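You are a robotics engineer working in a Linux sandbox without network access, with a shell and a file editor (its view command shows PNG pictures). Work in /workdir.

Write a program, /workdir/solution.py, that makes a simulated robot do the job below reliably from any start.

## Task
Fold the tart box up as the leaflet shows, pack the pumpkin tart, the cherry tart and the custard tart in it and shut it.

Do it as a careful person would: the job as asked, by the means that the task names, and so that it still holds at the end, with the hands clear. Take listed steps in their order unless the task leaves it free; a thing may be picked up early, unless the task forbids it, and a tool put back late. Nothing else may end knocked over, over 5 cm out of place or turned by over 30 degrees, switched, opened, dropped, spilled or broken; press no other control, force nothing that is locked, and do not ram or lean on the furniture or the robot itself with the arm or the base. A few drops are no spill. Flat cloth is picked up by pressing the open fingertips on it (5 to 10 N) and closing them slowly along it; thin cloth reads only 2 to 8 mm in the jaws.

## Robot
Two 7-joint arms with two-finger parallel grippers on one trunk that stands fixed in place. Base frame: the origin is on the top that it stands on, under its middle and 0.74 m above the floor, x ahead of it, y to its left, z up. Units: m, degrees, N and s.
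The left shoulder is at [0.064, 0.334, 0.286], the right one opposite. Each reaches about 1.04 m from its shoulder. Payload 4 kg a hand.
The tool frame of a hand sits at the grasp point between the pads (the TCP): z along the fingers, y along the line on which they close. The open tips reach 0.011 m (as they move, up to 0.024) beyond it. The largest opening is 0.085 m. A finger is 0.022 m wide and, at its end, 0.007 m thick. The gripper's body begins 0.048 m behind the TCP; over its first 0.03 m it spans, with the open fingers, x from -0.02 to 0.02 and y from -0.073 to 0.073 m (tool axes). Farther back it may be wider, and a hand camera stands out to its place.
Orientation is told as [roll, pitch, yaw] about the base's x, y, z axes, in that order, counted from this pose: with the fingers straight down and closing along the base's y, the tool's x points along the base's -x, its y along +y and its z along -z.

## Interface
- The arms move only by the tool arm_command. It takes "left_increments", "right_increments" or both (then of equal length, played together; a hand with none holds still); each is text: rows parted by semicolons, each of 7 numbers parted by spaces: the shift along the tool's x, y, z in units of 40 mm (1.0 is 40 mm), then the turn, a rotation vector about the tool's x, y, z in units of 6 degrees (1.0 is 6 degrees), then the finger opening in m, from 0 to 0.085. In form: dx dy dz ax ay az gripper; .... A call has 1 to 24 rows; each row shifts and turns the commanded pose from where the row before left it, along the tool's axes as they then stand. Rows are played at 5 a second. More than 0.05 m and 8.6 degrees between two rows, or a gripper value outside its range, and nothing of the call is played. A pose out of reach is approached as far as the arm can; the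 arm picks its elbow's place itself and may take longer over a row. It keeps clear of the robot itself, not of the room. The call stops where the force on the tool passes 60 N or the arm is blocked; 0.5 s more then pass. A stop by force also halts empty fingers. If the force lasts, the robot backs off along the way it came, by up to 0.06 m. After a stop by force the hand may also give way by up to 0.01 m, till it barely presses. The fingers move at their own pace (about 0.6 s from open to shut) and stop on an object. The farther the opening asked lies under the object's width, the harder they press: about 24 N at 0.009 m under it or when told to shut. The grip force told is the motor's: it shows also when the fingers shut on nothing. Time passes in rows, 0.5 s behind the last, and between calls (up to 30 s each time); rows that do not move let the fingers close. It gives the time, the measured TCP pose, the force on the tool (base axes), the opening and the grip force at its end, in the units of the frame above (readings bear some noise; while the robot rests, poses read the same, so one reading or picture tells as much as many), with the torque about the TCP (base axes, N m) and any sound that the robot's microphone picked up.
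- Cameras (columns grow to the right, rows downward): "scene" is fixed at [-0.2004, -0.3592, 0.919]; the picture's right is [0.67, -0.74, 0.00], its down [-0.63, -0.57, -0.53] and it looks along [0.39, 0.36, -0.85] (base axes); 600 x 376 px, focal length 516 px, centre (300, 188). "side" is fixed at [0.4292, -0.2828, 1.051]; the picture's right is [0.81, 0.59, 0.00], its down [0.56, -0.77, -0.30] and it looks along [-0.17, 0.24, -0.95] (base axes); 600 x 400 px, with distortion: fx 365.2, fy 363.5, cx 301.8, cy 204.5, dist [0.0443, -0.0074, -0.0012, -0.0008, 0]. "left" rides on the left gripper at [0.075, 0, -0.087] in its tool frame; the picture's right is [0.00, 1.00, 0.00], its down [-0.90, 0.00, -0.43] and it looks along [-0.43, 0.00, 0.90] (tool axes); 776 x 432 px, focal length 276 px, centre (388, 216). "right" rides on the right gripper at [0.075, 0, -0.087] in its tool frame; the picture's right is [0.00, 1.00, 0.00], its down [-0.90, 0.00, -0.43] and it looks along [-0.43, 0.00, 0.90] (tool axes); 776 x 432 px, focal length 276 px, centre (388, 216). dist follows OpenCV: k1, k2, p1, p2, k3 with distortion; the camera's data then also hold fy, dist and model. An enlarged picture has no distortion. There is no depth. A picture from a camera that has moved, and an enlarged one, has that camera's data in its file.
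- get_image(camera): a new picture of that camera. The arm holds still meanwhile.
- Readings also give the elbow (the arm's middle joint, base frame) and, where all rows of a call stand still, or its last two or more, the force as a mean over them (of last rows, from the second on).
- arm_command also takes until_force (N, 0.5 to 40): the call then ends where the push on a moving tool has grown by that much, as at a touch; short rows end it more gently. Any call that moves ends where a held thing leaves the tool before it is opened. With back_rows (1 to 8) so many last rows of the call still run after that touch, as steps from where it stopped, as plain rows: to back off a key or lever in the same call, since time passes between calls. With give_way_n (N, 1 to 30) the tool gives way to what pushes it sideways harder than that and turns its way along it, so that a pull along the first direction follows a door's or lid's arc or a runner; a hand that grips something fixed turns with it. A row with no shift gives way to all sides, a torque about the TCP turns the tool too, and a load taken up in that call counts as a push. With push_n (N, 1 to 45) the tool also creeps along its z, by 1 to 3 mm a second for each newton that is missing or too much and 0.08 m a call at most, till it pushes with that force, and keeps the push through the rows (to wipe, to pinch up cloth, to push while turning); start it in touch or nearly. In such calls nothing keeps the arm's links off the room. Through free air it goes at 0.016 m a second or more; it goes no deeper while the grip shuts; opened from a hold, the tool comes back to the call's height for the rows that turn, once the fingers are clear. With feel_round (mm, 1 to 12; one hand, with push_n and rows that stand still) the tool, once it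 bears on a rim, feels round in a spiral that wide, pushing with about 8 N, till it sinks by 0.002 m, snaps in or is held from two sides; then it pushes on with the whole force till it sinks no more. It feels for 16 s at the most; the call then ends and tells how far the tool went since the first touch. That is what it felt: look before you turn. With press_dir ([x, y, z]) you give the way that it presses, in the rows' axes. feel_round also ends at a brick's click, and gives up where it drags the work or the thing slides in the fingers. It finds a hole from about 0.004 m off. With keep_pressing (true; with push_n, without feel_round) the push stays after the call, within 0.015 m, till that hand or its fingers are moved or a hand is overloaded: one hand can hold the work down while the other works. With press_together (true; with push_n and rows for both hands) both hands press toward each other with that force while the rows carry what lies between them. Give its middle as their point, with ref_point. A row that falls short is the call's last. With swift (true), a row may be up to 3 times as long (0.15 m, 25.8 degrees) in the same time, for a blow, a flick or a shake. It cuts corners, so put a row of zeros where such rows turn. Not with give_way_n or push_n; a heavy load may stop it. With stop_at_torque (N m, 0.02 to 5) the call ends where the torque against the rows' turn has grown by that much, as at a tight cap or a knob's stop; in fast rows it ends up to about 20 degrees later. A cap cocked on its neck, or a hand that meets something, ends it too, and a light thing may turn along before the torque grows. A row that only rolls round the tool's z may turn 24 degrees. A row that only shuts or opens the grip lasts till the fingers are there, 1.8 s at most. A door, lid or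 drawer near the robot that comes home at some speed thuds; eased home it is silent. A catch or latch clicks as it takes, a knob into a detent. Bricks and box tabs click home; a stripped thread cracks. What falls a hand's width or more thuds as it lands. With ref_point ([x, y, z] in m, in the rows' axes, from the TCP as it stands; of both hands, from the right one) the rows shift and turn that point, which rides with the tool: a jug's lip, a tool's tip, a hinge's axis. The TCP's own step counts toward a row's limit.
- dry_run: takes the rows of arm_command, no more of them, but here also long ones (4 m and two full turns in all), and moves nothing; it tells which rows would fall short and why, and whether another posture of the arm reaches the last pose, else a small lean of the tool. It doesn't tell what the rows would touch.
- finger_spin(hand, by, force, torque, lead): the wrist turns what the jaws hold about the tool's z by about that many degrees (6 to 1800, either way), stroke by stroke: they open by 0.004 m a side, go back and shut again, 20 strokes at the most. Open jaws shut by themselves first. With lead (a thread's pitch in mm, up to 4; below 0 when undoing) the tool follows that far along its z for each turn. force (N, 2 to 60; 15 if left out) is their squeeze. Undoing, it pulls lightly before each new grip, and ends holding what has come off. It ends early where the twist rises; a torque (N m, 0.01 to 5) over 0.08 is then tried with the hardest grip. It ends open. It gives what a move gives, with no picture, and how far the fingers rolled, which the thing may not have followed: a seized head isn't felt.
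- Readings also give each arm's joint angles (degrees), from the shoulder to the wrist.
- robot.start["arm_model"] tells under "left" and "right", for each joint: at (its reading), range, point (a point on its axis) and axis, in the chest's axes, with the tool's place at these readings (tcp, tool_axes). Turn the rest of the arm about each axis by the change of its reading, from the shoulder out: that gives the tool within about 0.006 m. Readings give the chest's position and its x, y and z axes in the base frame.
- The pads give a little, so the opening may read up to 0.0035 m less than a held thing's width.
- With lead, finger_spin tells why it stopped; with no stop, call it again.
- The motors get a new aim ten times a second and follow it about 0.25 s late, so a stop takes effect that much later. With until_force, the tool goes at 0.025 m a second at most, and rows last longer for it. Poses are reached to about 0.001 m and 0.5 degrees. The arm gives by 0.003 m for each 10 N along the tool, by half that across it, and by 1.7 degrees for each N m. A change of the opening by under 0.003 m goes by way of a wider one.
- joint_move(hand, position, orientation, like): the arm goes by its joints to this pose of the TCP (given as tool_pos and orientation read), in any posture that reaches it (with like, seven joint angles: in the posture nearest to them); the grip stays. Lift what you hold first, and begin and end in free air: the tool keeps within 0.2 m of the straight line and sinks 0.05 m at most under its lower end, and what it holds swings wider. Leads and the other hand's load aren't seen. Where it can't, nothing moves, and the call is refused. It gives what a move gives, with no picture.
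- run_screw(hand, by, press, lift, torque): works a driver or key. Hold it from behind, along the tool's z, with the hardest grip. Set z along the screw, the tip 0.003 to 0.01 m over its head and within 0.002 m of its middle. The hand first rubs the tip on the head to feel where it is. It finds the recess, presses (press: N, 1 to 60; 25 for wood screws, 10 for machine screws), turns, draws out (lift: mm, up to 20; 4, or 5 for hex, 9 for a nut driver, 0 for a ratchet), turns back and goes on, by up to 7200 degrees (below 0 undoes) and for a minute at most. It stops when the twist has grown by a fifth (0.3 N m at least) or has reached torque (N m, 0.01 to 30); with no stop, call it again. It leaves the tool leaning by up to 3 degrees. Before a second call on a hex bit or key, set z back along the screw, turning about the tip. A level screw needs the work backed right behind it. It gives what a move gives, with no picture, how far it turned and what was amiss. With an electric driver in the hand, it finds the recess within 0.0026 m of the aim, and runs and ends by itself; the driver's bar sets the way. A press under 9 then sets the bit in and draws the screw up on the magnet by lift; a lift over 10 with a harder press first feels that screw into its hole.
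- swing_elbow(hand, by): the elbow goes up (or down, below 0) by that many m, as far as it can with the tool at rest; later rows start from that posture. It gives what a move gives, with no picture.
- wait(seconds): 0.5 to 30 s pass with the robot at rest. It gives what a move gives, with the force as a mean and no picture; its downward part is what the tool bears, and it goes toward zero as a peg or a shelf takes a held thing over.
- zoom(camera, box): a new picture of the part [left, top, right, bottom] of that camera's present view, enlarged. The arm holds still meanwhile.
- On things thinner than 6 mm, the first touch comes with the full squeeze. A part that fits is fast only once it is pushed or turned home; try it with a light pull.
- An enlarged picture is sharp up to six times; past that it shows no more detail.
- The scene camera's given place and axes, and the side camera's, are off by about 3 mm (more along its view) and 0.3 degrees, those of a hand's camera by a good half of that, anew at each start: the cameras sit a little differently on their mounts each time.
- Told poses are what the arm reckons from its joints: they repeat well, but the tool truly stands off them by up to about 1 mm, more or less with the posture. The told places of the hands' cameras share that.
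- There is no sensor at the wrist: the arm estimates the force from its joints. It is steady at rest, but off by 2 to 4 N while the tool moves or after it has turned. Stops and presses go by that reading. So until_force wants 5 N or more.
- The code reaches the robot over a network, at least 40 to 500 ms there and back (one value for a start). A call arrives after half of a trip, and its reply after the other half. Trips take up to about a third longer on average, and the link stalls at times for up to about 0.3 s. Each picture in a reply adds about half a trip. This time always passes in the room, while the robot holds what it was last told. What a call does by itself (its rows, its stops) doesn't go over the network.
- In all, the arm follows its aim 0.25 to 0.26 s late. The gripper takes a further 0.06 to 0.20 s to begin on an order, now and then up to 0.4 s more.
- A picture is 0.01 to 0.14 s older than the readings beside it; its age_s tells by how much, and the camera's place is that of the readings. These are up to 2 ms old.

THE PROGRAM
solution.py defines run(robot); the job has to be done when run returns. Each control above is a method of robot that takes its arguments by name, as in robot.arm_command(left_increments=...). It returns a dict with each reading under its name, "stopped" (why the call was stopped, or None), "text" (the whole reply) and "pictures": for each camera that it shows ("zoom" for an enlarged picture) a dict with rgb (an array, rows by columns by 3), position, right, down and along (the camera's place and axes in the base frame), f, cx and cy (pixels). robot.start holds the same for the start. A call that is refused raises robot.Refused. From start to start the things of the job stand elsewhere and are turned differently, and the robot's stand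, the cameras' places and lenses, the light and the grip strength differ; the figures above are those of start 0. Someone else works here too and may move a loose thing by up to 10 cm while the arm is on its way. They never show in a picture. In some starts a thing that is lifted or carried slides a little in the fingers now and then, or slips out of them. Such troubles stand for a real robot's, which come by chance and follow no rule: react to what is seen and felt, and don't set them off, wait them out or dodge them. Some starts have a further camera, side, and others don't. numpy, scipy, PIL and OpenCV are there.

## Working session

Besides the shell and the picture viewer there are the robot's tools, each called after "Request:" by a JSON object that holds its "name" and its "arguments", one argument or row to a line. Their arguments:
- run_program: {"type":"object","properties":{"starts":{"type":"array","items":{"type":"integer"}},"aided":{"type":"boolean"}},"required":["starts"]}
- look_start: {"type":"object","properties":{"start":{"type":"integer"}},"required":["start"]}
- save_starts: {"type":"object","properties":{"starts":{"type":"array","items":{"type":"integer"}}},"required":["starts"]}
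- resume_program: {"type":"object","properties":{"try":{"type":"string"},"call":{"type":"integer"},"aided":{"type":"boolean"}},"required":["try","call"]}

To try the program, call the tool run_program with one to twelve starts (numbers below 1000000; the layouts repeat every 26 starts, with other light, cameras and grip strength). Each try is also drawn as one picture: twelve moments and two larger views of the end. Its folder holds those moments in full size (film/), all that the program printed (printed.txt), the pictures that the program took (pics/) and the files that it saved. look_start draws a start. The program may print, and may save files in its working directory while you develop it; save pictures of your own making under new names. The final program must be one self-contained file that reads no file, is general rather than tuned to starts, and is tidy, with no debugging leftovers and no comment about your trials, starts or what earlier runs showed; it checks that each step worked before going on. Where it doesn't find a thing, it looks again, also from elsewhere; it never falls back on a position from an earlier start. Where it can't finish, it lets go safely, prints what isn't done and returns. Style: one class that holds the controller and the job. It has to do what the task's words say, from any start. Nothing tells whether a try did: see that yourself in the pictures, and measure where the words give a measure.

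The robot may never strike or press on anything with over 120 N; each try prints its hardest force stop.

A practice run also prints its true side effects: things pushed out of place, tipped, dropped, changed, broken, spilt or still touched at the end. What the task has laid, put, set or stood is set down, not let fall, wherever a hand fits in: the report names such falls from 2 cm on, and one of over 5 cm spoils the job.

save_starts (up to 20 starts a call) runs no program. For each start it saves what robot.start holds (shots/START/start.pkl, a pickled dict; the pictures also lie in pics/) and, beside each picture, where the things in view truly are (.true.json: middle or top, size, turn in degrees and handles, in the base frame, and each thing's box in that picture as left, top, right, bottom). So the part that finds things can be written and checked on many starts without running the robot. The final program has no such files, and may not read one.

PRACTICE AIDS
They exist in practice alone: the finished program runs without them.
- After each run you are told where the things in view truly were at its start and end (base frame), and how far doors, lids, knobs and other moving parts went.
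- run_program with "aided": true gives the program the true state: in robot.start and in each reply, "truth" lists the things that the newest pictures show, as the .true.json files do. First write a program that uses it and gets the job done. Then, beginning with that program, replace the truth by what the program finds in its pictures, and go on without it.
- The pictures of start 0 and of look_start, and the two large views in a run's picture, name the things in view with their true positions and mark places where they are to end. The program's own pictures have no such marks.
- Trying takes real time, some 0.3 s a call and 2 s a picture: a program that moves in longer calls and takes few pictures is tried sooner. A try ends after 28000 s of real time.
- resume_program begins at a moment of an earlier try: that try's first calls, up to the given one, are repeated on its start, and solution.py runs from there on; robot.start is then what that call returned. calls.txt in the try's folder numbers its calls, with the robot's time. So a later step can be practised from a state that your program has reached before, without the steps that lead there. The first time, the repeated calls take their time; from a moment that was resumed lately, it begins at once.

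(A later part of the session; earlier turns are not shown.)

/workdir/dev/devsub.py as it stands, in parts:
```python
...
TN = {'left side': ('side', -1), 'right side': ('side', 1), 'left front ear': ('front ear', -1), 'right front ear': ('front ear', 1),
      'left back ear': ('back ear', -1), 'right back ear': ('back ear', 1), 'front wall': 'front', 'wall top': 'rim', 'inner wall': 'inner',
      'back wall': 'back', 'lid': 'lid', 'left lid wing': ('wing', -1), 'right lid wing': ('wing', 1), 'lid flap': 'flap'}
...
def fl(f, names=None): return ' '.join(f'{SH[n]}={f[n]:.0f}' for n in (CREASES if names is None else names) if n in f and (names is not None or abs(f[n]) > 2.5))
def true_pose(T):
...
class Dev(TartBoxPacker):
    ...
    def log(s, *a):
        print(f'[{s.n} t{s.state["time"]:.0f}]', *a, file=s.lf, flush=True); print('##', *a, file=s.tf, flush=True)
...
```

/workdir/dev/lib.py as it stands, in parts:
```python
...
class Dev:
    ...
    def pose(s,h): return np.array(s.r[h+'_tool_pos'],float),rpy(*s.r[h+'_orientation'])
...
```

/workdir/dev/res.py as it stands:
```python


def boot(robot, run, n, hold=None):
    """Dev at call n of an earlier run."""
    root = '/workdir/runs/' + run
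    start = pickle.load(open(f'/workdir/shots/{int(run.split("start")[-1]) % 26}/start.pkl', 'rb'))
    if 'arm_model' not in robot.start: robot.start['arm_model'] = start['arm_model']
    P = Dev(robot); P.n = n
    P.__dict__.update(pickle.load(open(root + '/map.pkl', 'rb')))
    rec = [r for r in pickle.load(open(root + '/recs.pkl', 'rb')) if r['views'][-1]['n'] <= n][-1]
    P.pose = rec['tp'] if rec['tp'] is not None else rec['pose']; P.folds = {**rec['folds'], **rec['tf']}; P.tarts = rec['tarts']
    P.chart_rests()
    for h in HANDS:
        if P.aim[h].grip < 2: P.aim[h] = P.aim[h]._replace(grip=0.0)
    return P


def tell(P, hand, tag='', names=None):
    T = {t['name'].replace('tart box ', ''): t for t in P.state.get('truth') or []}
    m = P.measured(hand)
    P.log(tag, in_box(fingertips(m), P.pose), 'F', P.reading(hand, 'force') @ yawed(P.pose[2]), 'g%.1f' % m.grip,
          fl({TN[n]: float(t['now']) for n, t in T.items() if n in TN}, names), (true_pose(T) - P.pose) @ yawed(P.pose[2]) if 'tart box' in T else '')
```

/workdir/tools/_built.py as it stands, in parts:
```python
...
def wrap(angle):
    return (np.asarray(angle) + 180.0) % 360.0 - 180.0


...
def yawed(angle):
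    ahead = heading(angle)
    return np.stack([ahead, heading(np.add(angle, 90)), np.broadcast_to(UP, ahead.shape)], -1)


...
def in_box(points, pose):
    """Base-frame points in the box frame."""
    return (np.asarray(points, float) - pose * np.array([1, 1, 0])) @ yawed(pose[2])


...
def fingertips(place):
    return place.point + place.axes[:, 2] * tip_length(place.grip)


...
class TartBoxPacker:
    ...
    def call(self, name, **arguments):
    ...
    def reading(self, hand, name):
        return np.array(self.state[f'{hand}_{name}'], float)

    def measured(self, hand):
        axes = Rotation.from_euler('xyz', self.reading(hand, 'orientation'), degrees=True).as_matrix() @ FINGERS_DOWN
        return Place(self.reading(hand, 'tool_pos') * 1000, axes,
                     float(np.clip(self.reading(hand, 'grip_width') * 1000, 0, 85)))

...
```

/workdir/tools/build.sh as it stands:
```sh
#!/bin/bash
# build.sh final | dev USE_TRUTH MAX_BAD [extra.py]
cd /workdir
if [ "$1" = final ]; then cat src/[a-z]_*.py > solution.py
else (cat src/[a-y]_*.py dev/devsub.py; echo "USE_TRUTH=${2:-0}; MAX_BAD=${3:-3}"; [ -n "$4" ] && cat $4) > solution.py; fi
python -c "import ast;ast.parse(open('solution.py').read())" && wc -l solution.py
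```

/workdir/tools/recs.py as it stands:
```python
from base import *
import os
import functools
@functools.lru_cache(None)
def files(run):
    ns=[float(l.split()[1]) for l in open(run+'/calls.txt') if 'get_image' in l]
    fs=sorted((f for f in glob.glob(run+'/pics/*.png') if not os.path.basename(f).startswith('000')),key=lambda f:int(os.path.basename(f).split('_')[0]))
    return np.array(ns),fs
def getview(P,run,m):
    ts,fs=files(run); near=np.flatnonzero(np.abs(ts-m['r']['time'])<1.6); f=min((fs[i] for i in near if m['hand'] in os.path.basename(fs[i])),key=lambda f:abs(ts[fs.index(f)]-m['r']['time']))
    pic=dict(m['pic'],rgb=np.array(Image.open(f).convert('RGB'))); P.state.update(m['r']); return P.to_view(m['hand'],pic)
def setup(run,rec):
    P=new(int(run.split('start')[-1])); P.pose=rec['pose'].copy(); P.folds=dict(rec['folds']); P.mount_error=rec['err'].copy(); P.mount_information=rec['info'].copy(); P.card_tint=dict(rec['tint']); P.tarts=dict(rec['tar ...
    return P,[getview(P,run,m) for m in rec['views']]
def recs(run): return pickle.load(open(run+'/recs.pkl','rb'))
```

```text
truly, at the start (base frame, m): tart box middle [0.172, 0.139, 0.002], turned 79.0 degrees; pumpkin tart middle [0.446, -0.188, 0.019], turned 28.0 degrees; tart box inside top [0.171, 0.139, 0.003], turned 79.0 degrees; cherry tart middle [0.406, -0.112, 0.019], turned 28.0 degrees; custard tart middle [0.365, -0.036, 0.019], turned 28.0 degrees; tart board middle [0.406, -0.112, 0.005], turned 28.0 degrees; tart box inner wall middle [0.314, 0.11, 0.002], turned to 0.0 degrees (shut 90.0, open 0.0); tart box wall top middle [0.291, 0.115, 0.002], turned to -0.0 degrees (shut 90.0, open 0.0); tart box front wall middle [0.268, 0.12, 0.002], turned to -0.0 degrees (shut 90.0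, open 0.0); tart box right front ear middle [0.29, 0.222, 0.002], turned to -0.0 degrees (shut 90.0, open 0.0); tart box left front ear middle [0.249, 0.017, 0.002], turned to -0.0 degrees (shut 90.0, open 0.0); tart box right side middle [0.193, 0.241, 0.002], turned to 0.0 degrees (shut 90.0, open 0.0); tart box left side middle [0.152, 0.036, 0.002], turned to 0.0 degrees (shut 90.0, open 0.0)
truly, at the end (base frame, m): tart box middle [0.288, 0.11, 0.002], turned -152.0 degrees; pumpkin tart middle [0.261, 0.074, 0.012], turned -45.0 degrees; tart box inside top [0.289, 0.109, 0.003], turned -152.0 degrees; cherry tart middle [0.334, 0.113, 0.012], turned -44.0 degrees; custard tart middle [0.276, 0.134, 0.012], turned -30.0 degrees; tart box wall top middle [0.253, 0.175, 0.043], turned to 81.2 degrees (shut 90.0, open 0.0); tart box lid middle [0.29, 0.106, 0.04], turned to 91.1 degrees (shut 90.0, open 0.0); tart box lid flap middle [0.258, 0.166, 0.023], turned to 102.2 degrees (shut 90.0, open 0.0); tart box inner wall middle [0.255, 0.172, 0.023], turned to 97.6 degrees (shut 90.0, open 0.0); tart box front wall middle [0.251, 0.178, 0.022], turned to 89.3 degrees (shut 90.0, open 0.0); tart box left front ear middle [0.305, 0.203, 0.022], turned to 89.5 degrees (shut 90.0, open 0.0); tart box left lid wing middle [0.36, 0.147, 0.025], turned to 87.2 degrees (shut 90.0, open 0.0); tart box right lid wing middle [0.218, 0.07, 0.025], turned to 87.2 degrees (shut 90.0, open 0.0); tart box left side middle [0.362, 0.15, 0.022], turned to 89.2 degrees (shut 90.0, open 0.0); tart box right side middle [0.214, 0.07, 0.022], turned to 89.1 degrees (shut 90.0, open 0.0); tart box back wall middle [0.324, 0.043, 0.022], turned to 90.6 degrees (shut 90.0, open 0.0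)
truly, parts that move: tart box inner wall turns from 90 (shut) to 0 (open) degrees: 0 at the start, 0 to 108.8 on the way, 97.6 at the end; tart box wall top turns from 90 (shut) to 0 (open) degrees: -0 at the start, -0 to 95.2 on the way, 81.2 at the end; tart box front wall turns from 90 (shut) to 0 (open) degrees: -0 at the start, -0.2 to 91 on the way, 89.3 at the end; tart box right front ear turns from 90 (shut) to 0 (open) degrees: -0 at the start, -1.7 to 152.6 on the way, 89.5 at the end; tart box left front ear turns from 90 (shut) to 0 (open) degrees: -0 at the start, -7.1 to 152 on the way, 89.5 at the end; tart box right side turns from 90 (shut) to 0 (open) degrees: 0 at the start, 0 to 135.1 on the way, 89.1 at the end; tart box left side turns from 90 (shut) to 0 (open) degrees: 0 at the start, -0.1 to 137.7 on the way, 89.2 at the end; tart box right back ear turns from 90 (shut) to 0 (open) degrees: 0 at the start, -1.6 to 156.6 on the way, 89.3 at the end
the cherry tart: the fingers did not shut on the tart

start 180: the program ran to its end; ended at 749 s after 440 calls; force stops 0; side effects: none; picture: runs/071_start180/film.png
truly, at the start (base frame, m): tart box middle [0.153, 0.198, 0.002], turned -146.0 degrees; pumpkin tart middle [0.438, 0.472, 0.019], turned 156.0 degrees; tart box inside top [0.154, 0.196, 0.003], turned -146.0 degrees; cherry tart middle [0.403, 0.393, 0.019], turned 156.0 degrees; custard tart middle [0.368, 0.315, 0.019], turned 156.0 degrees; tart box leaflet middle [0.463, -0.077, 0.133], turned -129.0 degrees; tart box left lid wing middle [0.339, 0.091, 0.002], turned to 0.0 degrees (shut 90.0, open 0.0); tart box lid middle [0.258, 0.041, 0.002], turned to 0.0 degrees (shut 90.0, open 0.0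); tart box lid flap middle [0.307, -0.032, 0.002], turned to 0.0 degrees (shut 90.0, open 0.0); tart box left back ear middle [0.293, 0.176, 0.002], turned to 0.0 degrees (shut 90.0, open 0.0); tart box back wall middle [0.207, 0.117, 0.002], turned to -0.0 degrees (shut 90.0, open 0.0); tart box right lid wing middle [0.181, -0.015, 0.002], turned to 0.0 degrees (shut 90.0, open 0.0); tart box left side middle [0.24, 0.256, 0.002], turned to 0.0 degrees (shut 90.0, open 0.0); tart box right back ear middle [0.12, 0.059, 0.002], turned to 0.0 degrees (shut 90.0, open 0.0); tart board middle [0.403, 0.393, 0.005], turned 156.0 degrees; tart box right side middle [0.066, 0.139, 0.002], turned to 0.0 degrees (shut 90.0, open 0.0)
truly, at the end (base frame, m): tart box middle [0.286, 0.153, 0.002], turned 44.0 degrees; pumpkin tart middle [0.3, 0.195, 0.012], turned 80.0 degrees; tart box inside top [0.285, 0.154, 0.003], turned 44.0 degrees; cherry tart middle [0.242, 0.137, 0.012], turned 80.0 degrees; custard tart middle [0.305, 0.133, 0.012], turned 71.0 degrees; tart box leaflet middle [0.463, -0.077, 0.133], turned -129.0 degrees; tart box left front ear middle [0.294, 0.059, 0.022], turned to 89.5 degrees (shut 90.0, open 0.0); tart box wall top middle [0.337, 0.1, 0.043], turned to 85.4 degrees (shut 90.0, open 0.0); tart box lid middle [0.283, 0.156, 0.041], turned to 90.9 degrees (shut 90.0, open 0.0); tart box right lid wing middle [0.343, 0.21, 0.025], turned to 87.2 degrees (shut 90.0, open 0.0); tart box lid flap middle [0.33, 0.107, 0.023], turned to 99.4 degrees (shut 90.0, open 0.0); tart box inner wall middle [0.334, 0.102, 0.023], turned to 93.6 degrees (shut 90.0, open 0.0); tart box right front ear middle [0.379, 0.14, 0.022], turned to 89.5 degrees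 (shut 90.0, open 0.0); tart box front wall middle [0.339, 0.097, 0.022], turned to 89.3 degrees (shut 90.0, open 0.0); tart box left side middle [0.225, 0.095, 0.022], turned to 89.3 degrees (shut 90.0, open 0.0); tart box right side middle [0.347, 0.211, 0.022], turned to 89.1 degrees (shut 90.0, open 0.0)
truly, parts that move: tart box left lid wing turns from 90 (shut) to 0 (open) degrees: 0 at the start, 0 to 102.4 on the way, 87.2 at the end; tart box lid turns from 90 (shut) to 0 (open) degrees: 0 at the start, -0.7 to 90.9 on the way, 90.9 at the end; tart box lid flap turns from 90 (shut) to 0 (open) degrees: 0 at the start, 0 to 172 on the way, 99.4 at the end; tart box left back ear turns from 90 (shut) to 0 (open) degrees: 0 at the start, -3.4 to 161.7 on the way, 91.4 at the end; tart box back wall turns from 90 (shut) to 0 (open) degrees: -0 at the start, -0.3 to 90.7 on the way, 90.6 at the end; tart box right lid wing turns from 90 (shut) to 0 (open) degrees: 0 at the start, 0 to 92.9 on the way, 87.2 at the end; tart box left side turns from 90 (shut) to 0 (open) degrees: 0 at the start, 0 to 136 on the way, 89.3 at the end; tart box right back ear turns from 90 (shut) to 0 (open) degrees: 0 at the start, -3.2 to 161.1 on the way, 91.2 at the end

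start 181: the program ran to its end; ended at 858 s after 392 calls; force stops 0; side effects: none; picture: runs/071_start181/film.png
truly, at the start (base frame, m): tart box middle [0.209, 0.102, 0.002], turned -34.0 degrees; pumpkin tart middle [0.232, -0.26, 0.019], turned -124.0 degrees; tart box inside top [0.21, 0.103, 0.003], turned -34.0 degrees; cherry tart middle [0.303, -0.308, 0.019], turned -124.0 degrees; custard tart middle [0.374, -0.356, 0.019], turned -124.0 degrees; tart board middle [0.303, -0.308, 0.005], turned -124.0 degrees; tart box right side middle [0.296, 0.043, 0.002], turned to 0.0 degrees (shut 90.0, open 0.0); tart box right front ear middle [0.24, -0.039, 0.002], turned to -0.0 degrees (shut 90.0, open 0.0); tart box right back ear middle [0.35, 0.123, 0.002], turned to 0.0 degrees (shut 90.0, open 0.0); tart box front wall middle [0.154, 0.021, 0.002], turned to -0.0 degrees (shut 90.0, open 0.0); tart box wall top middle [0.141, 0.002, 0.002], turned to -0.0 degrees (shut 90.0, open 0.0); tart box inner wall middle [0.128, -0.018, 0.002], turned to 0.0 degrees (shut 90.0, open 0.0); tart box back wall middle [0.264, 0.182, 0.002], turned to -0.0 degrees (shut 90.0, open 0.0); tart box right lid wing middle [0.396, 0.207, 0.002], turned to 0.0 degrees (shut 90.0, open 0.0)
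truly, at the end (base frame, m): tart box middle [0.196, -0.065, 0.002], turned -64.0 degrees; pumpkin tart middle [0.232, -0.26, 0.019], turned -124.0 degrees; tart box inside top [0.197, -0.064, 0.003], turned -64.0 degrees; cherry tart middle [0.303, -0.308, 0.019], turned -124.0 degrees; custard tart middle [0.374, -0.356, 0.019], turned -124.0 degrees; tart box left back ear middle [0.23, 0.027, 0.028], turned to 94.1 degrees (shut 90.0, open 0.0); tart box inner wall middle [0.105, -0.109, 0.038], turned to 64.1 degrees (shut 90.0, open 0.0); tart box right back ear middle [0.289, -0.091, 0.026], turned to 92.6 degrees (shut 90.0, open 0.0); tart box left side middle [0.156, 0.016, 0.021], turned to 73.9 degrees (shut 90.0, open 0.0); tart box right front ear middle [0.157, -0.153, 0.026], turned to 89.4 degrees (shut 90.0, open 0.0); tart box wall top middle [0.092, -0.115, 0.022], turned to 50.6 degrees (shut 90.0, open 0.0); tart box left front ear middle [0.101, -0.039, 0.028], turned to 88.2 degrees (shut 90.0, open 0.0); tart box back wall middle [0.283, -0.022, 0.002], turned to 0.1 degrees (shut 90.0, open 0.0); tart box front wall middle [0.11, -0.107, 0.01], turned to 24.2 degrees (shut 90.0, open 0.0); tart box right side middle [0.234, -0.144, 0.022], turned to 79.4 degrees (shut 90.0, open 0.0); tart box lid middle [0.366, 0.019, 0.002], turned to -0.1 degrees (shut 90.0, open 0.0)
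truly, parts that move: tart box right side turns from 90 (shut) to 0 (open) degrees: 0 at the start, 0 to 134.7 on the way, 79.4 at the end; tart box right front ear turns from 90 (shut) to 0 (open) degrees: -0 at the start, -1.1 to 161.4 on the way, 89.4 at the end; tart box right back ear turns from 90 (shut) to 0 (open) degrees: 0 at the start, -1.1 to 161.8 on the way, 92.6 at the end; tart box front wall turns from 90 (shut) to 0 (open) degrees: -0 at the start, -0.2 to 90.9 on the way, 24.2 at the end; tart box wall top turns from 90 (shut) to 0 (open) degrees: -0 at the start, -0 to 91.2 on the way, 50.6 at the end; tart box inner wall turns from 90 (shut) to 0 (open) degrees: 0 at the start, 0 to 114.7 on the way, 64.1 at the end; tart box back wall turns from 90 (shut) to 0 (open) degrees: -0 at the start, -0.3 to 1 on the way, 0.1 at the end; tart box right lid wing turns from 90 (shut) to 0 (open) degrees: 0 at the start, 0 to 0 on the way, 0 at the end
the front wall: the inner wall did not go down
the front wall: the inner wall did not go down
the front wall: the inner wall did not go down
the front wall: the inner wall did not go down
the front wall: the inner wall did not go down
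the front wall: the inner wall did not go down
Not done: the front wall, the right wing, the left wing, the flap, the back wall, the lid, the pumpkin tart, the cherry tart, the custard tart, the wings, the lid shut
```

View /workdir/runs/071_start164/film.png

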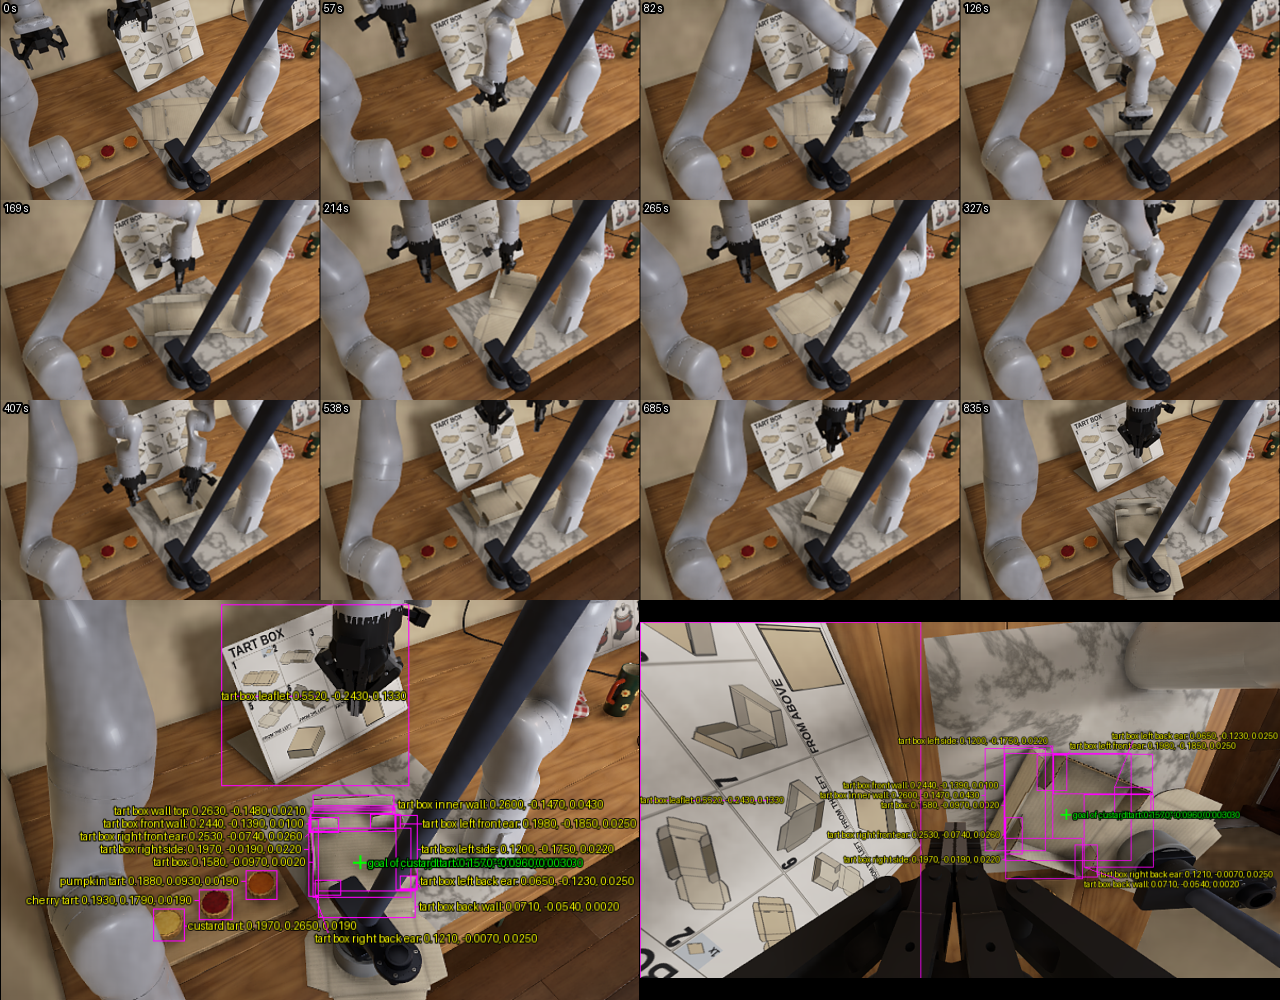

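```bash
cd /workdir; ls runs/071_start164 | head; ls runs/071_start164/pics | wc -l; head -c 1200 runs/071_start164/calls.txt; echo; cat tools/res.sh; cat dev/devsub.py
```

```text
calls.txt
film
film.png
pics
printed.txt
solution.py
262
1 3.8 s joint_move
2 9.1 s joint_move
3 10.4 s arm_command
4 10.5 s get_image
5 10.8 s get_image
6 12.8 s arm_command
7 14.4 s arm_command
8 14.5 s get_image
9 14.7 s get_image
10 17.0 s arm_command
11 18.2 s arm_command
12 18.3 s get_image
13 18.5 s get_image
14 51.3 s arm_command
15 53.8 s arm_command
16 55.8 s arm_command
17 57.2 s swing_elbow
18 57.3 s get_image
19 57.5 s get_image
20 58.7 s arm_command
21 59.9 s arm_command
22 61.3 s arm_command
23 62.4 s arm_command
24 63.6 s arm_command
25 65.4 s arm_command
26 65.5 s get_image
27 65.7 s get_image
28 69.1 s arm_command
29 71.7 s arm_command
30 73.1 s swing_elbow
31 75.7 s arm_command
32 77.2 s swing_elbow
33 78.8 s arm_command
34 79.8 s swing_elbow
35 79.9 s get_image
36 80.1 s get_image
37 81.7 s arm_command
38 82.9 s arm_command
39 84.1 s arm_command
40 84.2 s get_image
41 84.4 s get_image
42 86.0 s arm_command
43 87.3 s arm_command
44 88.5 s arm_command
45 90.7 s arm_command
46 91.9 s arm_command
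47 95.1 s arm_command
48 110.7 s wait
49 112.5 s arm_command
50 114.2 s arm_command
51 115.5 s swing_elbow
52 115.6 s get_image
53 115.8 s get_image
54 119.7 s arm_command
55 119.8 s get_image
56 120.0 s get_image
57 121.6 s arm_
#!/bin/bash
# res.sh USE_TRUTH extra.py
cd /workdir; cat dev/res.py $2 > /tmp/extra.py; tools/build.sh dev $1 3 /tmp/extra.py


import pickle, time, traceback, inspect, os
np.set_printoptions(precision=1, suppress=True, linewidth=250)
TN = {'left side': ('side', -1), 'right side': ('side', 1), 'left front ear': ('front ear', -1), 'right front ear': ('front ear', 1),
      'left back ear': ('back ear', -1), 'right back ear': ('back ear', 1), 'front wall': 'front', 'wall top': 'rim', 'inner wall': 'inner',
      'back wall': 'back', 'lid': 'lid', 'left lid wing': ('wing', -1), 'right lid wing': ('wing', 1), 'lid flap': 'flap'}
SH = {n: (n if isinstance(n, str) else ''.join(w[0] for w in n[0].split()) + '+-'[n[1] < 0]) for n in CREASES}
def fl(f, names=None): return ' '.join(f'{SH[n]}={f[n]:.0f}' for n in (CREASES if names is None else names) if n in f and (names is not None or abs(f[n]) > 2.5))
def true_pose(T):
    b = T['tart box']; A = []; Bq = []
    for n, l in (('left side', (-84, 0)), ('right side', (84, 0)), ('front wall', (0, -76.5)), ('back wall', (0, 76.5))):
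        if n in T: A.append(l); Bq.append(np.array(T[n]['pivot'][:2]) * 1000)
    A = np.array(A + [(0, 0)], float); Bq = np.array(Bq + [np.array(b['centre'][:2]) * 1000]); a = np.radians(b['yaw']); A0 = A - A.mean(0); B0 = Bq - Bq.mean(0)
    r = A0 @ np.array([[np.cos(a), np.sin(a)], [-np.sin(a), np.cos(a)]]); a += (r[:, 0] * B0[:, 1] - r[:, 1] * B0[:, 0]).sum() / ((A0 ** 2).sum() + 3400)
    c = Bq.mean(0) - A.mean(0) @ np.array([[np.cos(a), np.sin(a)], [-np.sin(a), np.cos(a)]])
    return np.array([*c, np.degrees(a)])


class Dev(TartBoxPacker):
    def __init__(s, robot):
        s.n = 0; s.T = {}; s.recs = []; s.metas = {}; s.lf = open('log.txt', 'w'); s.tf = open('trace.txt', 'w'); s.t0 = time.time(); s.cur = ''
        super().__init__(robot)
    def log(s, *a):
        print(f'[{s.n} t{s.state["time"]:.0f}]', *a, file=s.lf, flush=True); print('##', *a, file=s.tf, flush=True)
    def call(s, name, **a):
        try: r = super().call(name, **a)
        except s.robot.Refused as e:
            s.n += 1; s.log('REFUSED', name, str(e)[:300]); raise
        s.n += 1
        s.elb = min(s.elb, s.reading('right', 'elbow')[1])
        if name != 'get_image': s.T = {}
        for t in r.get('truth') or []:
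            if name == 'get_image': s.T[t['name'].replace('tart box ', '')] = t
        who = [f.function for f in inspect.stack(0)[1:7] if f.function not in ('move', 'play', 'call', 'attempt', 'run')][:2]
        out = []
        for h in HANDS:
            if f'{h}_increments' in a or a.get('hand') == h or name == 'wait':
                m = s.measured(h); p = fingertips(m); F = s.reading(h, 'force')
                if s.pose is not None: p = in_box(p, s.pose); F = F @ yawed(s.pose[2])
                el = s.reading(h, 'elbow') * 1000 - s.arm_line(h, m)[1]
                out.append(f'{h[0]} {p} F{F} g{m.grip:.1f} el{np.linalg.norm(el):.0f} q{s.reading(h, "joint angles")[2]:.0f}')
        note = ' | '.join(l for l in r['text'].split('\n') if re.search('stopped|reach|heard|short|fell|slid', l))[:260]
        if name not in ('get_image', 'zoom'): print(s.n, f't{r["time"]:.0f}', '<'.join(who), *out, note, file=s.tf, flush=True)
        if re.search('heard', note): s.log('heard', note[note.index('heard'):][:60])
        return r
    def snap(s, hand):
        pic = s.call('get_image', camera=hand)['pictures'][hand]; v = s.to_view(hand, pic)
        s.metas[id(v.colour)] = dict(n=s.n, hand=hand, pic={k: x for k, x in pic.items() if k != 'rgb'},
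                                     r={k: x for k, x in s.state.items() if k.startswith(('left_', 'right_', 'time'))}, T=dict(s.T))
        return v
    def dump(s):
        pickle.dump(s.recs, open('recs.pkl', 'wb'))
        pickle.dump({k: getattr(s, k) for k in KEEP}, open(f'state.pkl', 'wb'))
    def truth(s):
        pose = true_pose(s.T) if 'tart box' in s.T else None
        return pose, {TN[n]: float(t['now']) for n, t in s.T.items() if n in TN}
    def see_box(s, views, worked, trust=3):
        rec = dict(step=s.cur, views=[s.metas[id(v.colour)] for v in views], pose=s.pose.copy(), folds=dict(s.folds), worked=worked, trust=trust,
                   err=s.mount_error.copy(), info=s.mount_information.copy(), tint=dict(s.card_tint), tarts=dict(s.tarts))
        tp, tf = s.truth(); rec.update(tp=tp, tf=tf, T=dict(s.T)); s.recs.append(rec)
        fit, sure = super().see_box(views, worked, trust); pose, folds = fit.pose, fit.folds; s.dbg = f'a{fit.agreement:.2f} d{fit.doubt:.1f}'
        if tp is not None:
            d = pose - tp; d[2] = wrap(d[2]); tp[2] = pose[2] - d[2]; mv = tp - rec['pose']
            s.log(f'  look mv{mv} err{d}', fl({n: folds[n] - tf[n] for n in tf if abs(folds[n] - tf[n]) > 3}), s.dbg, '' if sure else 'UNSURE', '| true ' + fl(tf, worked) if worked else '',
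                  f'tilt {s.T["tart box"]["tilt"]}' if s.T['tart box'].get('tilt') else '')
            if USE_TRUTH: return fit._replace(pose=tp, folds={**folds, **tf}, agreement=1), True
        else: s.log(f'  look mv{pose - rec["pose"]}', s.dbg, '' if sure else 'UNSURE', '| seen ' + fl(folds, worked) if worked else '')
        return fit, sure
    def jump(s, hand, place):
        q = s.reading(hand, 'joint angles'); super().jump(hand, place)
        if s.n > 3: print('## UNWIND', hand, q[:3].round(), s.reading(hand, 'joint angles')[:3].round(), file=s.tf)
    def take_stock(s):
        super().take_stock(); s.log('stock', s.pose, 'board', s.board, {k: v[:2] for k, v in s.tarts.items()})
        pickle.dump({k: getattr(s, k) for k in KEEP}, open('map.pkl', 'wb'))
    def plan_moves(s, steps):
        t = time.time(); total, plan = super().plan_moves(steps)
        s.log(f'plan {len(steps)} cost {total:.1f} moves {sum(len(m) for _, m in plan.values())} {time.time() - t:.0f}s'); return total, plan
    def shift_box(s, hand, hold, route):
        s.log('shift', hand, fingertips(hold)[:2], 'to', route[-1]); return super().shift_box(hand, hold, route)
    def make_room(s, steps):
        hand, way, keys = r = super().make_room(steps)
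        s.log('  way', hand, [w is way for w in steps[0].ways].index(True), [k is keys for k in way.helps].index(True) if keys else '',
              'slack %.0f' % s.best_ways(steps[0], s.folds, s.pose[None])[0][0]); return r
    def attempt(s, steps):
        s.cur = steps[0].name; s.log('STEP', s.cur); s.dump()
        try: ok = super().attempt(steps)
        except Trouble as e:
            s.log('TROUBLE', e, '<'.join(f'{f.name}' for f in traceback.extract_tb(e.__traceback__)[:1:-1][:4])); s.bad += 1
            if s.bad > MAX_BAD: raise SystemExit
            raise
        if not ok:
            s.log('FAILED', fl(s.folds)); s.bad += 1
            if s.bad > MAX_BAD: raise SystemExit
        return ok
    bad = 0; elb = 0; dbg = ''


KEEP = ('pose', 'board', 'tarts', 'free', 'table', 'room', 'folds', 'mount_error', 'mount_information', 'card_tint')


def run(robot):
    P = Dev(robot)
    try: P.run()
    except SystemExit: P.log('gave up')
    except Exception: P.log('CRASH', traceback.format_exc()[-900:])
    P.log('END', fl(P.folds), 'real %.0f' % (time.time() - P.t0), 'elbow', P.elb, 'MB', __import__('resource').getrusage(0).ru_maxrss >> 10); P.dump()
```

```bash
cd /workdir; for k in 164 181; do echo $k; awk '{printf "%s:%s:%s ", $1, int($2), substr($4,1,1)}' runs/071_start$k/calls.txt | cut -d' ' -f150-330 | fold -w 4000 | head -2; done; ls runs/071_start164/pics | sed -n 100,108p; cat dev/res.py
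```

```text
164
150:277:a 151:279:a 152:279:g 153:279:g 154:282:a 155:285:a 156:287:a 157:288:s 158:291:a 159:292:s 160:294:s 161:294:g 162:294:g 163:295:a 164:297:s 165:298:a 166:299:a 167:299:g 168:299:g 169:303:a 170:307:w 171:309:a 172:311:a 173:311:g 174:311:g 175:315:a 176:315:g 177:316:g 178:317:a 179:318:a 180:320:a 181:323:a 182:324:a 183:325:s 184:327:a 185:329:a 186:329:g 187:329:g 188:332:a 189:333:a 190:333:g 191:334:g 192:335:a 193:336:a 194:338:a 195:338:g 196:338:g 197:341:a 198:345:w 199:348:a 200:350:a 201:350:g 202:350:g 203:354:a 204:357:a 205:358:s 206:361:a 207:362:s 208:364:a 209:366:s 210:366:g 211:366:g 212:368:a 213:369:a 214:370:a 215:370:g 216:370:g 217:372:a 218:373:a 219:376:a 220:377:a 221:379:a 222:382:a 223:385:a 224:387:a 225:389:a 226:390:a 227:392:a 228:394:a 229:395:a 230:397:a 231:399:a 232:399:g 233:399:g 234:403:a 235:404:a 236:404:g 237:405:g 238:406:a 239:408:a 240:409:a 241:409:g 242:409:g 243:411:a 244:413:a 245:415:a 246:419:a 247:420:a 248:421:a 249:423:a 250:425:a 251:426:a 252:428:a 253:429:a 254:431:a 255:431:g 256:432:g 257:436:a 258:437:s 259:437:g 260:442:a 261:444:a 262:445:a 263:445:g 264:459:a 265:459:g 266:459:g 267:462:a 268:463:a 269:464:a 270:464:g 271:465:g 272:467:a 273:469:a 274:472:a 275:475:a 276:477:a 277:478:a 278:479:a 279:481:a 280:482:a 281:484:a 282:485:a 283:487:a 284:487:g 285:488:g 286:501:a 287:502:a 288:502:g 289:502:g 290:504:a 291:505:a 292:506:a 293:506:g 294:507:g 295:508:a 296:510:a 297:513:a 298:516:a 299:518:a 300:519:a 301:520:a 302:522:a 303:523:a 304:525:a 305:526:a 306:528:a 307:530:s 308:530:g 309:530:g 310:534:a 311:537:j 312:537:g 313:543:a 314:546:j 315:549:a 316:552:j 317:553:a 318:556:j 319:556:g 320:572:a 321:572:g 322:572:g 323:574:a 324:575:a 325:577:a 326:579:a 327:581:a 328:582:a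 329:582:g 330:583:g
181
150:328:a 151:331:a 152:332:a 153:334:s 154:335:a 155:336:s 156:337:g 157:337:g 158:339:a 159:341:a 160:342:a 161:342:g 162:343:g 163:345:a 164:347:a 165:349:a 166:351:a 167:353:a 168:356:a 169:360:a 170:361:a 171:363:a 172:364:a 173:366:a 174:368:a 175:370:a 176:372:a 177:373:a 178:375:s 179:377:a 180:377:g 181:378:g 182:384:a 183:385:a 184:386:g 185:386:g 186:388:a 187:390:a 188:391:a 189:392:g 190:392:g 191:394:a 192:396:a 193:399:a 194:403:a 195:405:a 196:406:a 197:408:a 198:410:a 199:417:a 200:418:a 201:420:a 202:422:a 203:422:g 204:423:g 205:442:a 206:443:a 207:443:g 208:444:g 209:446:a 210:447:a 211:449:a 212:449:g 213:450:g 214:452:a 215:455:a 216:457:a 217:461:a 218:463:a 219:465:a 220:467:a 221:469:a 222:476:a 223:478:a 224:479:a 225:481:a 226:481:g 227:482:g 228:501:a 229:503:a 230:503:g 231:504:g 232:506:a 233:507:a 234:509:a 235:511:a 236:512:a 237:515:a 238:515:g 239:515:g 240:519:a 241:519:g 242:520:g 243:522:a 244:524:a 245:525:a 246:525:g 247:526:g 248:528:a 249:530:a 250:533:a 251:537:a 252:539:a 253:540:a 254:542:a 255:544:a 256:547:a 257:549:a 258:550:a 259:552:a 260:553:g 261:553:g 262:572:a 263:574:s 264:575:a 265:576:g 266:576:g 267:578:a 268:579:a 269:581:a 270:584:a 271:586:a 272:588:a 273:590:a 274:591:g 275:591:g 276:595:a 277:599:a 278:601:s 279:604:a 280:607:a 281:608:s 282:611:a 283:612:s 284:613:g 285:613:g 286:615:a 287:616:a 288:618:a 289:618:g 290:619:g 291:621:a 292:623:a 293:626:a 294:630:a 295:632:a 296:633:a 297:635:a 298:637:a 299:645:a 300:646:a 301:648:a 302:649:a 303:650:g 304:650:g 305:670:a 306:671:a 307:671:g 308:672:g 309:674:a 310:675:a 311:677:a 312:677:g 313:678:g 314:680:a 315:682:a 316:685:a 317:688:a 318:691:a 319:692:a 320:694:a 321:696:a 322:699:a 323:701:a 324:702:a 325:704:a 326:704:g 327:705:g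 328:722:a 329:724:a 330:725:a
179_right.png
187_left.json
187_left.png
188_right.json
188_right.png
194_left.json
194_left.png
195_right.json
195_right.png


def boot(robot, run, n, hold=None):
    """Dev at call n of an earlier run."""
    root = '/workdir/runs/' + run
    start = pickle.load(open(f'/workdir/shots/{int(run.split("start")[-1]) % 26}/start.pkl', 'rb'))
    if 'arm_model' not in robot.start: robot.start['arm_model'] = start['arm_model']
    P = Dev(robot); P.n = n
    P.__dict__.update(pickle.load(open(root + '/map.pkl', 'rb')))
    rec = [r for r in pickle.load(open(root + '/recs.pkl', 'rb')) if r['views'][-1]['n'] <= n][-1]
    P.pose = rec['tp'] if rec['tp'] is not None else rec['pose']; P.folds = {**rec['folds'], **rec['tf']}; P.tarts = rec['tarts']
    P.chart_rests()
    for h in HANDS:
        if P.aim[h].grip < 2: P.aim[h] = P.aim[h]._replace(grip=0.0)
    return P


def tell(P, hand, tag='', names=None):
    T = {t['name'].replace('tart box ', ''): t for t in P.state.get('truth') or []}
    m = P.measured(hand)
    P.log(tag, in_box(fingertips(m), P.pose), 'F', P.reading(hand, 'force') @ yawed(P.pose[2]), 'g%.1f' % m.grip,
          fl({TN[n]: float(t['now']) for n, t in T.items() if n in TN}, names), (true_pose(T) - P.pose) @ yawed(P.pose[2]) if 'tart box' in T else '')
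```

```bash
cd /workdir; cat > tools/mont.py <<'E'
import sys,glob
from PIL import Image,ImageDraw
run=sys.argv[1]; ims=[]
for n in sys.argv[2:]:
    f=glob.glob(f'/workdir/runs/{run}/pics/{int(n):03d}_*.png')[0]; im=Image.open(f).convert('RGB'); ImageDraw.Draw(im).text((4,4),f.split('/')[-1],fill='yellow'); ims.append(im)
w,h=ims[0].size; M=Image.new('RGB',(2*w,h*((len(ims)+1)//2)))
for i,im in enumerate(ims): M.paste(im,(i%2*w,i//2*h))
M.save('/tmp/m.png')
E
python tools/mont.py 071_start164 215 216 232 233 255 256
```

```text
Traceback (most recent call last):
  File "/workdir/tools/mont.py", line 5, in <module>
    f=glob.glob(f'/workdir/runs/{run}/pics/{int(n):03d}_*.png')[0]; im=Image.open(f).convert('RGB'); ImageDraw.Draw(im).text((4,4),f.split('/')[-1],fill='yellow'); ims.append(im)
      ~~~~~~~~~~~~~~~~~~~~~~~~~~~~~~~~~~~~~~~~~~~~~~~~~~~~~~~~~^^^
IndexError: list index out of range
```

View /tmp/m.png

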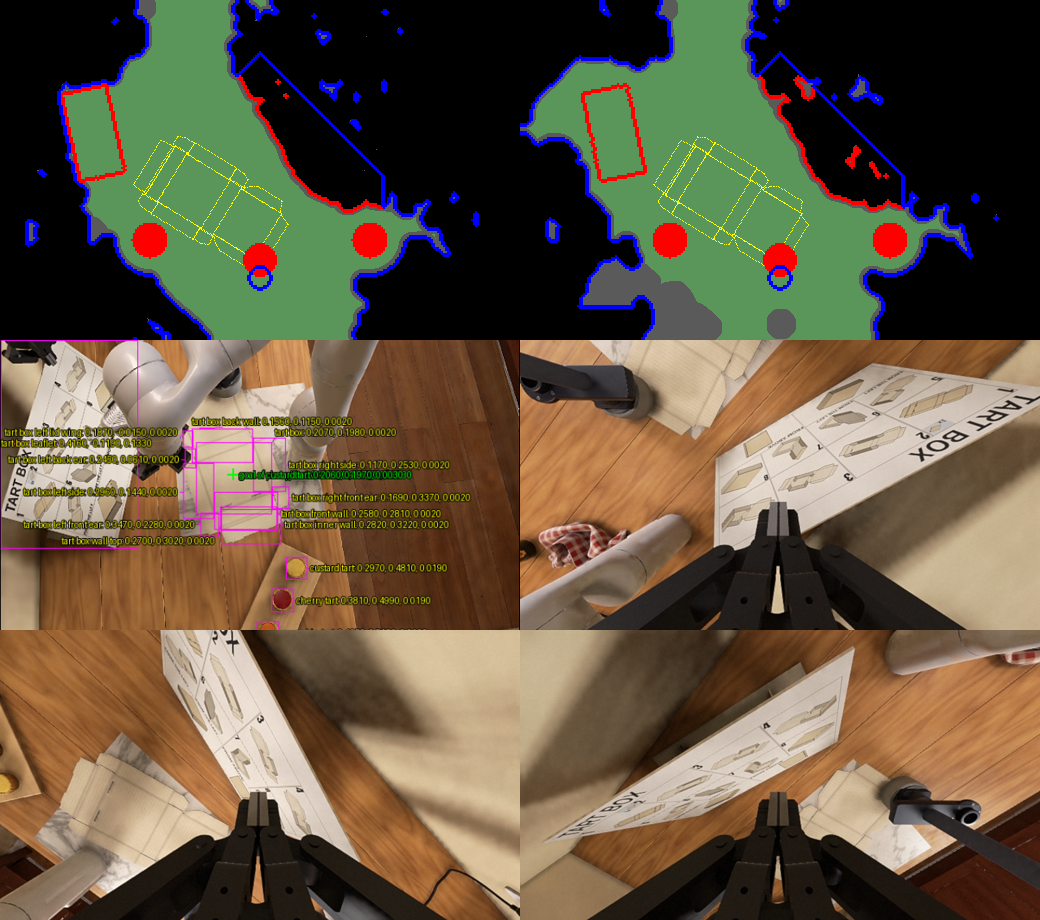

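```bash
cd /workdir; ls runs/071_start164/pics | grep png | tr '\n' ' ' | cut -c1-900; echo; grep -c get_image runs/071_start164/calls.txt; grep -n "get_image" runs/071_start164/calls.txt | cut -d: -f1 | tr '\n' ' ' | cut -c1-400; grep -n pics tools/recs.py
```

```text
000_left.png 000_right.png 000_scene.png 000_side.png 005_left.png 006_right.png 010_left.png 011_right.png 014_left.png 015_right.png 022_left.png 023_right.png 031_left.png 032_right.png 042_left.png 043_right.png 048_left.png 049_right.png 063_left.png 064_right.png 067_left.png 068_right.png 072_left.png 073_right.png 086_left.png 087_right.png 097_left.png 098_right.png 107_left.png 108_right.png 113_left.png 114_right.png 118_left.png 119_right.png 125_left.png 126_right.png 131_left.png 132_right.png 140_left.png 141_right.png 147_left.png 148_right.png 153_left.png 154_right.png 160_left.png 161_right.png 168_left.png 169_right.png 177_left.png 179_right.png 187_left.png 188_right.png 194_left.png 195_right.png 201_left.png 202_right.png 204_left.png 205_right.png 215_left.png 216_right.png 219_left.png 220_right.png 224_left.png 225_right.png 231_left.png 232_right.png 241_left.

127
4 5 8 9 12 13 18 19 26 27 35 36 40 41 52 53 55 56 60 61 71 72 80 81 89 90 94 95 99 100 105 106 110 111 118 119 125 126 130 131 136 137 143 144 152 153 161 162 167 168 173 174 176 177 186 187 190 191 195 196 201 202 210 211 215 216 232 233 236 237 241 242 255 256 259 263 265 266 270 271 284 285 288 289 293 294 308 309 312 319 321 322 329 330 338 339 343 344 357 358 363 367 368 372 373 386 387 391 3
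7:    fs=sorted((f for f in glob.glob(run+'/pics/*.png') if not os.path.basename(f).startswith('000')),key=lambda f:int(os.path.basename(f).split('_')[0]))
```

```bash
cd /workdir; cat > tools/mont.py <<'E'
import sys,glob,os
from PIL import Image,ImageDraw
run='/workdir/runs/'+sys.argv[1]; ims=[]
fs=sorted((f for f in glob.glob(run+'/pics/*.png') if not os.path.basename(f).startswith('000')),key=lambda f:int(os.path.basename(f).split('_')[0]))
ns=[int(l.split()[0]) for l in open(run+'/calls.txt') if 'get_image' in l]
for n in sys.argv[2:]:
    f=fs[ns.index(int(n))]; im=Image.open(f).convert('RGB'); ImageDraw.Draw(im).text((4,4),n+' '+f.split('/')[-1],fill='yellow'); ims.append(im)
w,h=ims[0].size; M=Image.new('RGB',(2*w,h*((len(ims)+1)//2)))
for i,im in enumerate(ims): M.paste(im,(i%2*w,i//2*h))
M.save('/tmp/m.png')
E
python tools/mont.py 071_start164 215 216 232 233 255 256
```

```text
(no output)
```

View /tmp/m.png

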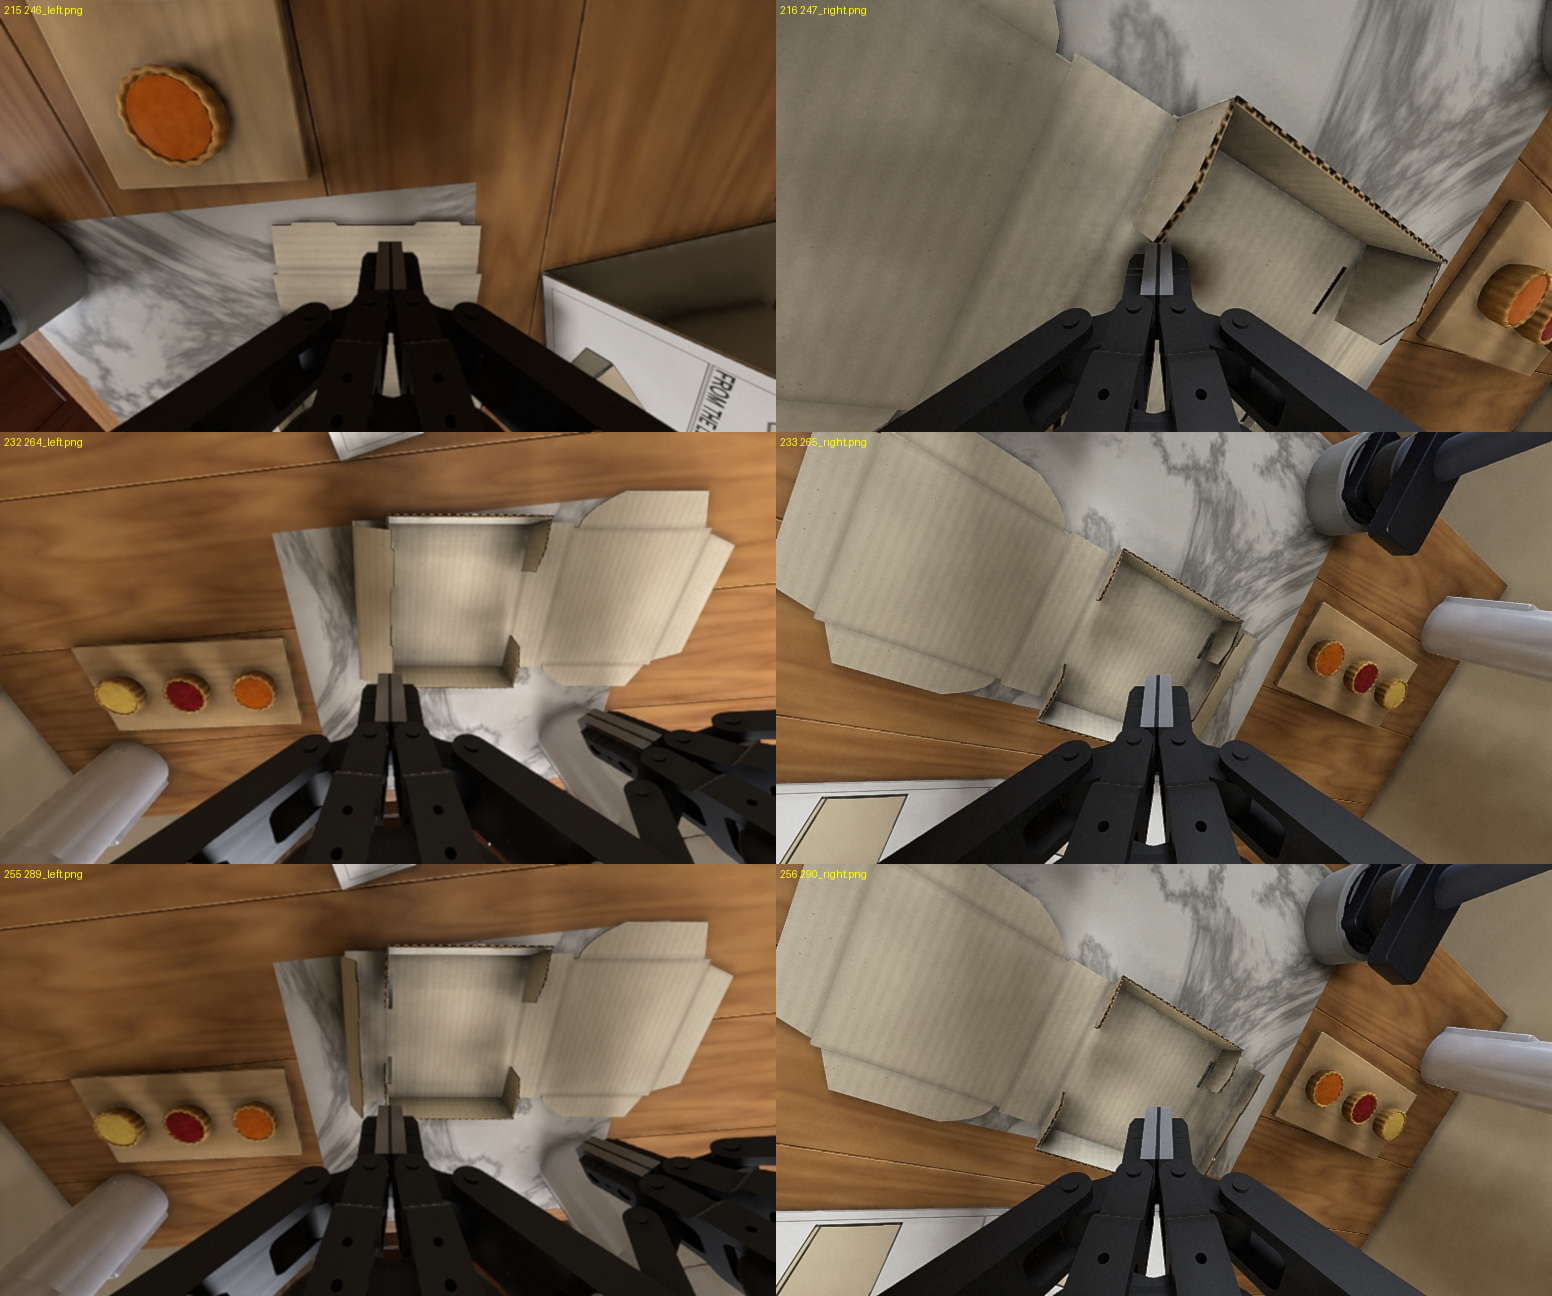

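```bash
cd /workdir; cat > dev/g5.py <<'E'


def tell(P, hand, tag='', names=None):
    T = P.T; m = P.measured(hand); tp = true_pose(T) if 'tart box' in T else None
    P.log(tag, in_box(fingertips(m), P.pose), 'F', P.reading(hand, 'force') @ yawed(P.pose[2]), 'g%.1f' % m.grip,
          fl({TN[n]: float(t['now']) for n, t in T.items() if n in TN}, names), 'true-est', wrap(tp - P.pose) @ yawed(P.pose[2]) if tp is not None else '')
_play = Dev.play
def play(s, hand, places, step=40., **o):
    r = _play(s, hand, places, step, **o)
    if s.cur == 'the front wall' and s.holder and hand != s.holder and s.bad >= WATCH_FROM:
        s.call('get_image', camera=s.holder); s.call('get_image', camera='scene')
        tell(s, hand, '   .', ['front', 'rim', 'inner', ('side', 1), ('side', -1), ('front ear', 1), ('front ear', -1)])
    return r
Dev.play = play
WATCH_FROM = 0
_att = Dev.attempt
def attempt(s, steps):
    if 'wing' in steps[0].name: raise SystemExit
    return _att(s, steps)
Dev.attempt = attempt
E
tools/build.sh dev 0 1 dev/g5.py
```

```text
1882 solution.py
```

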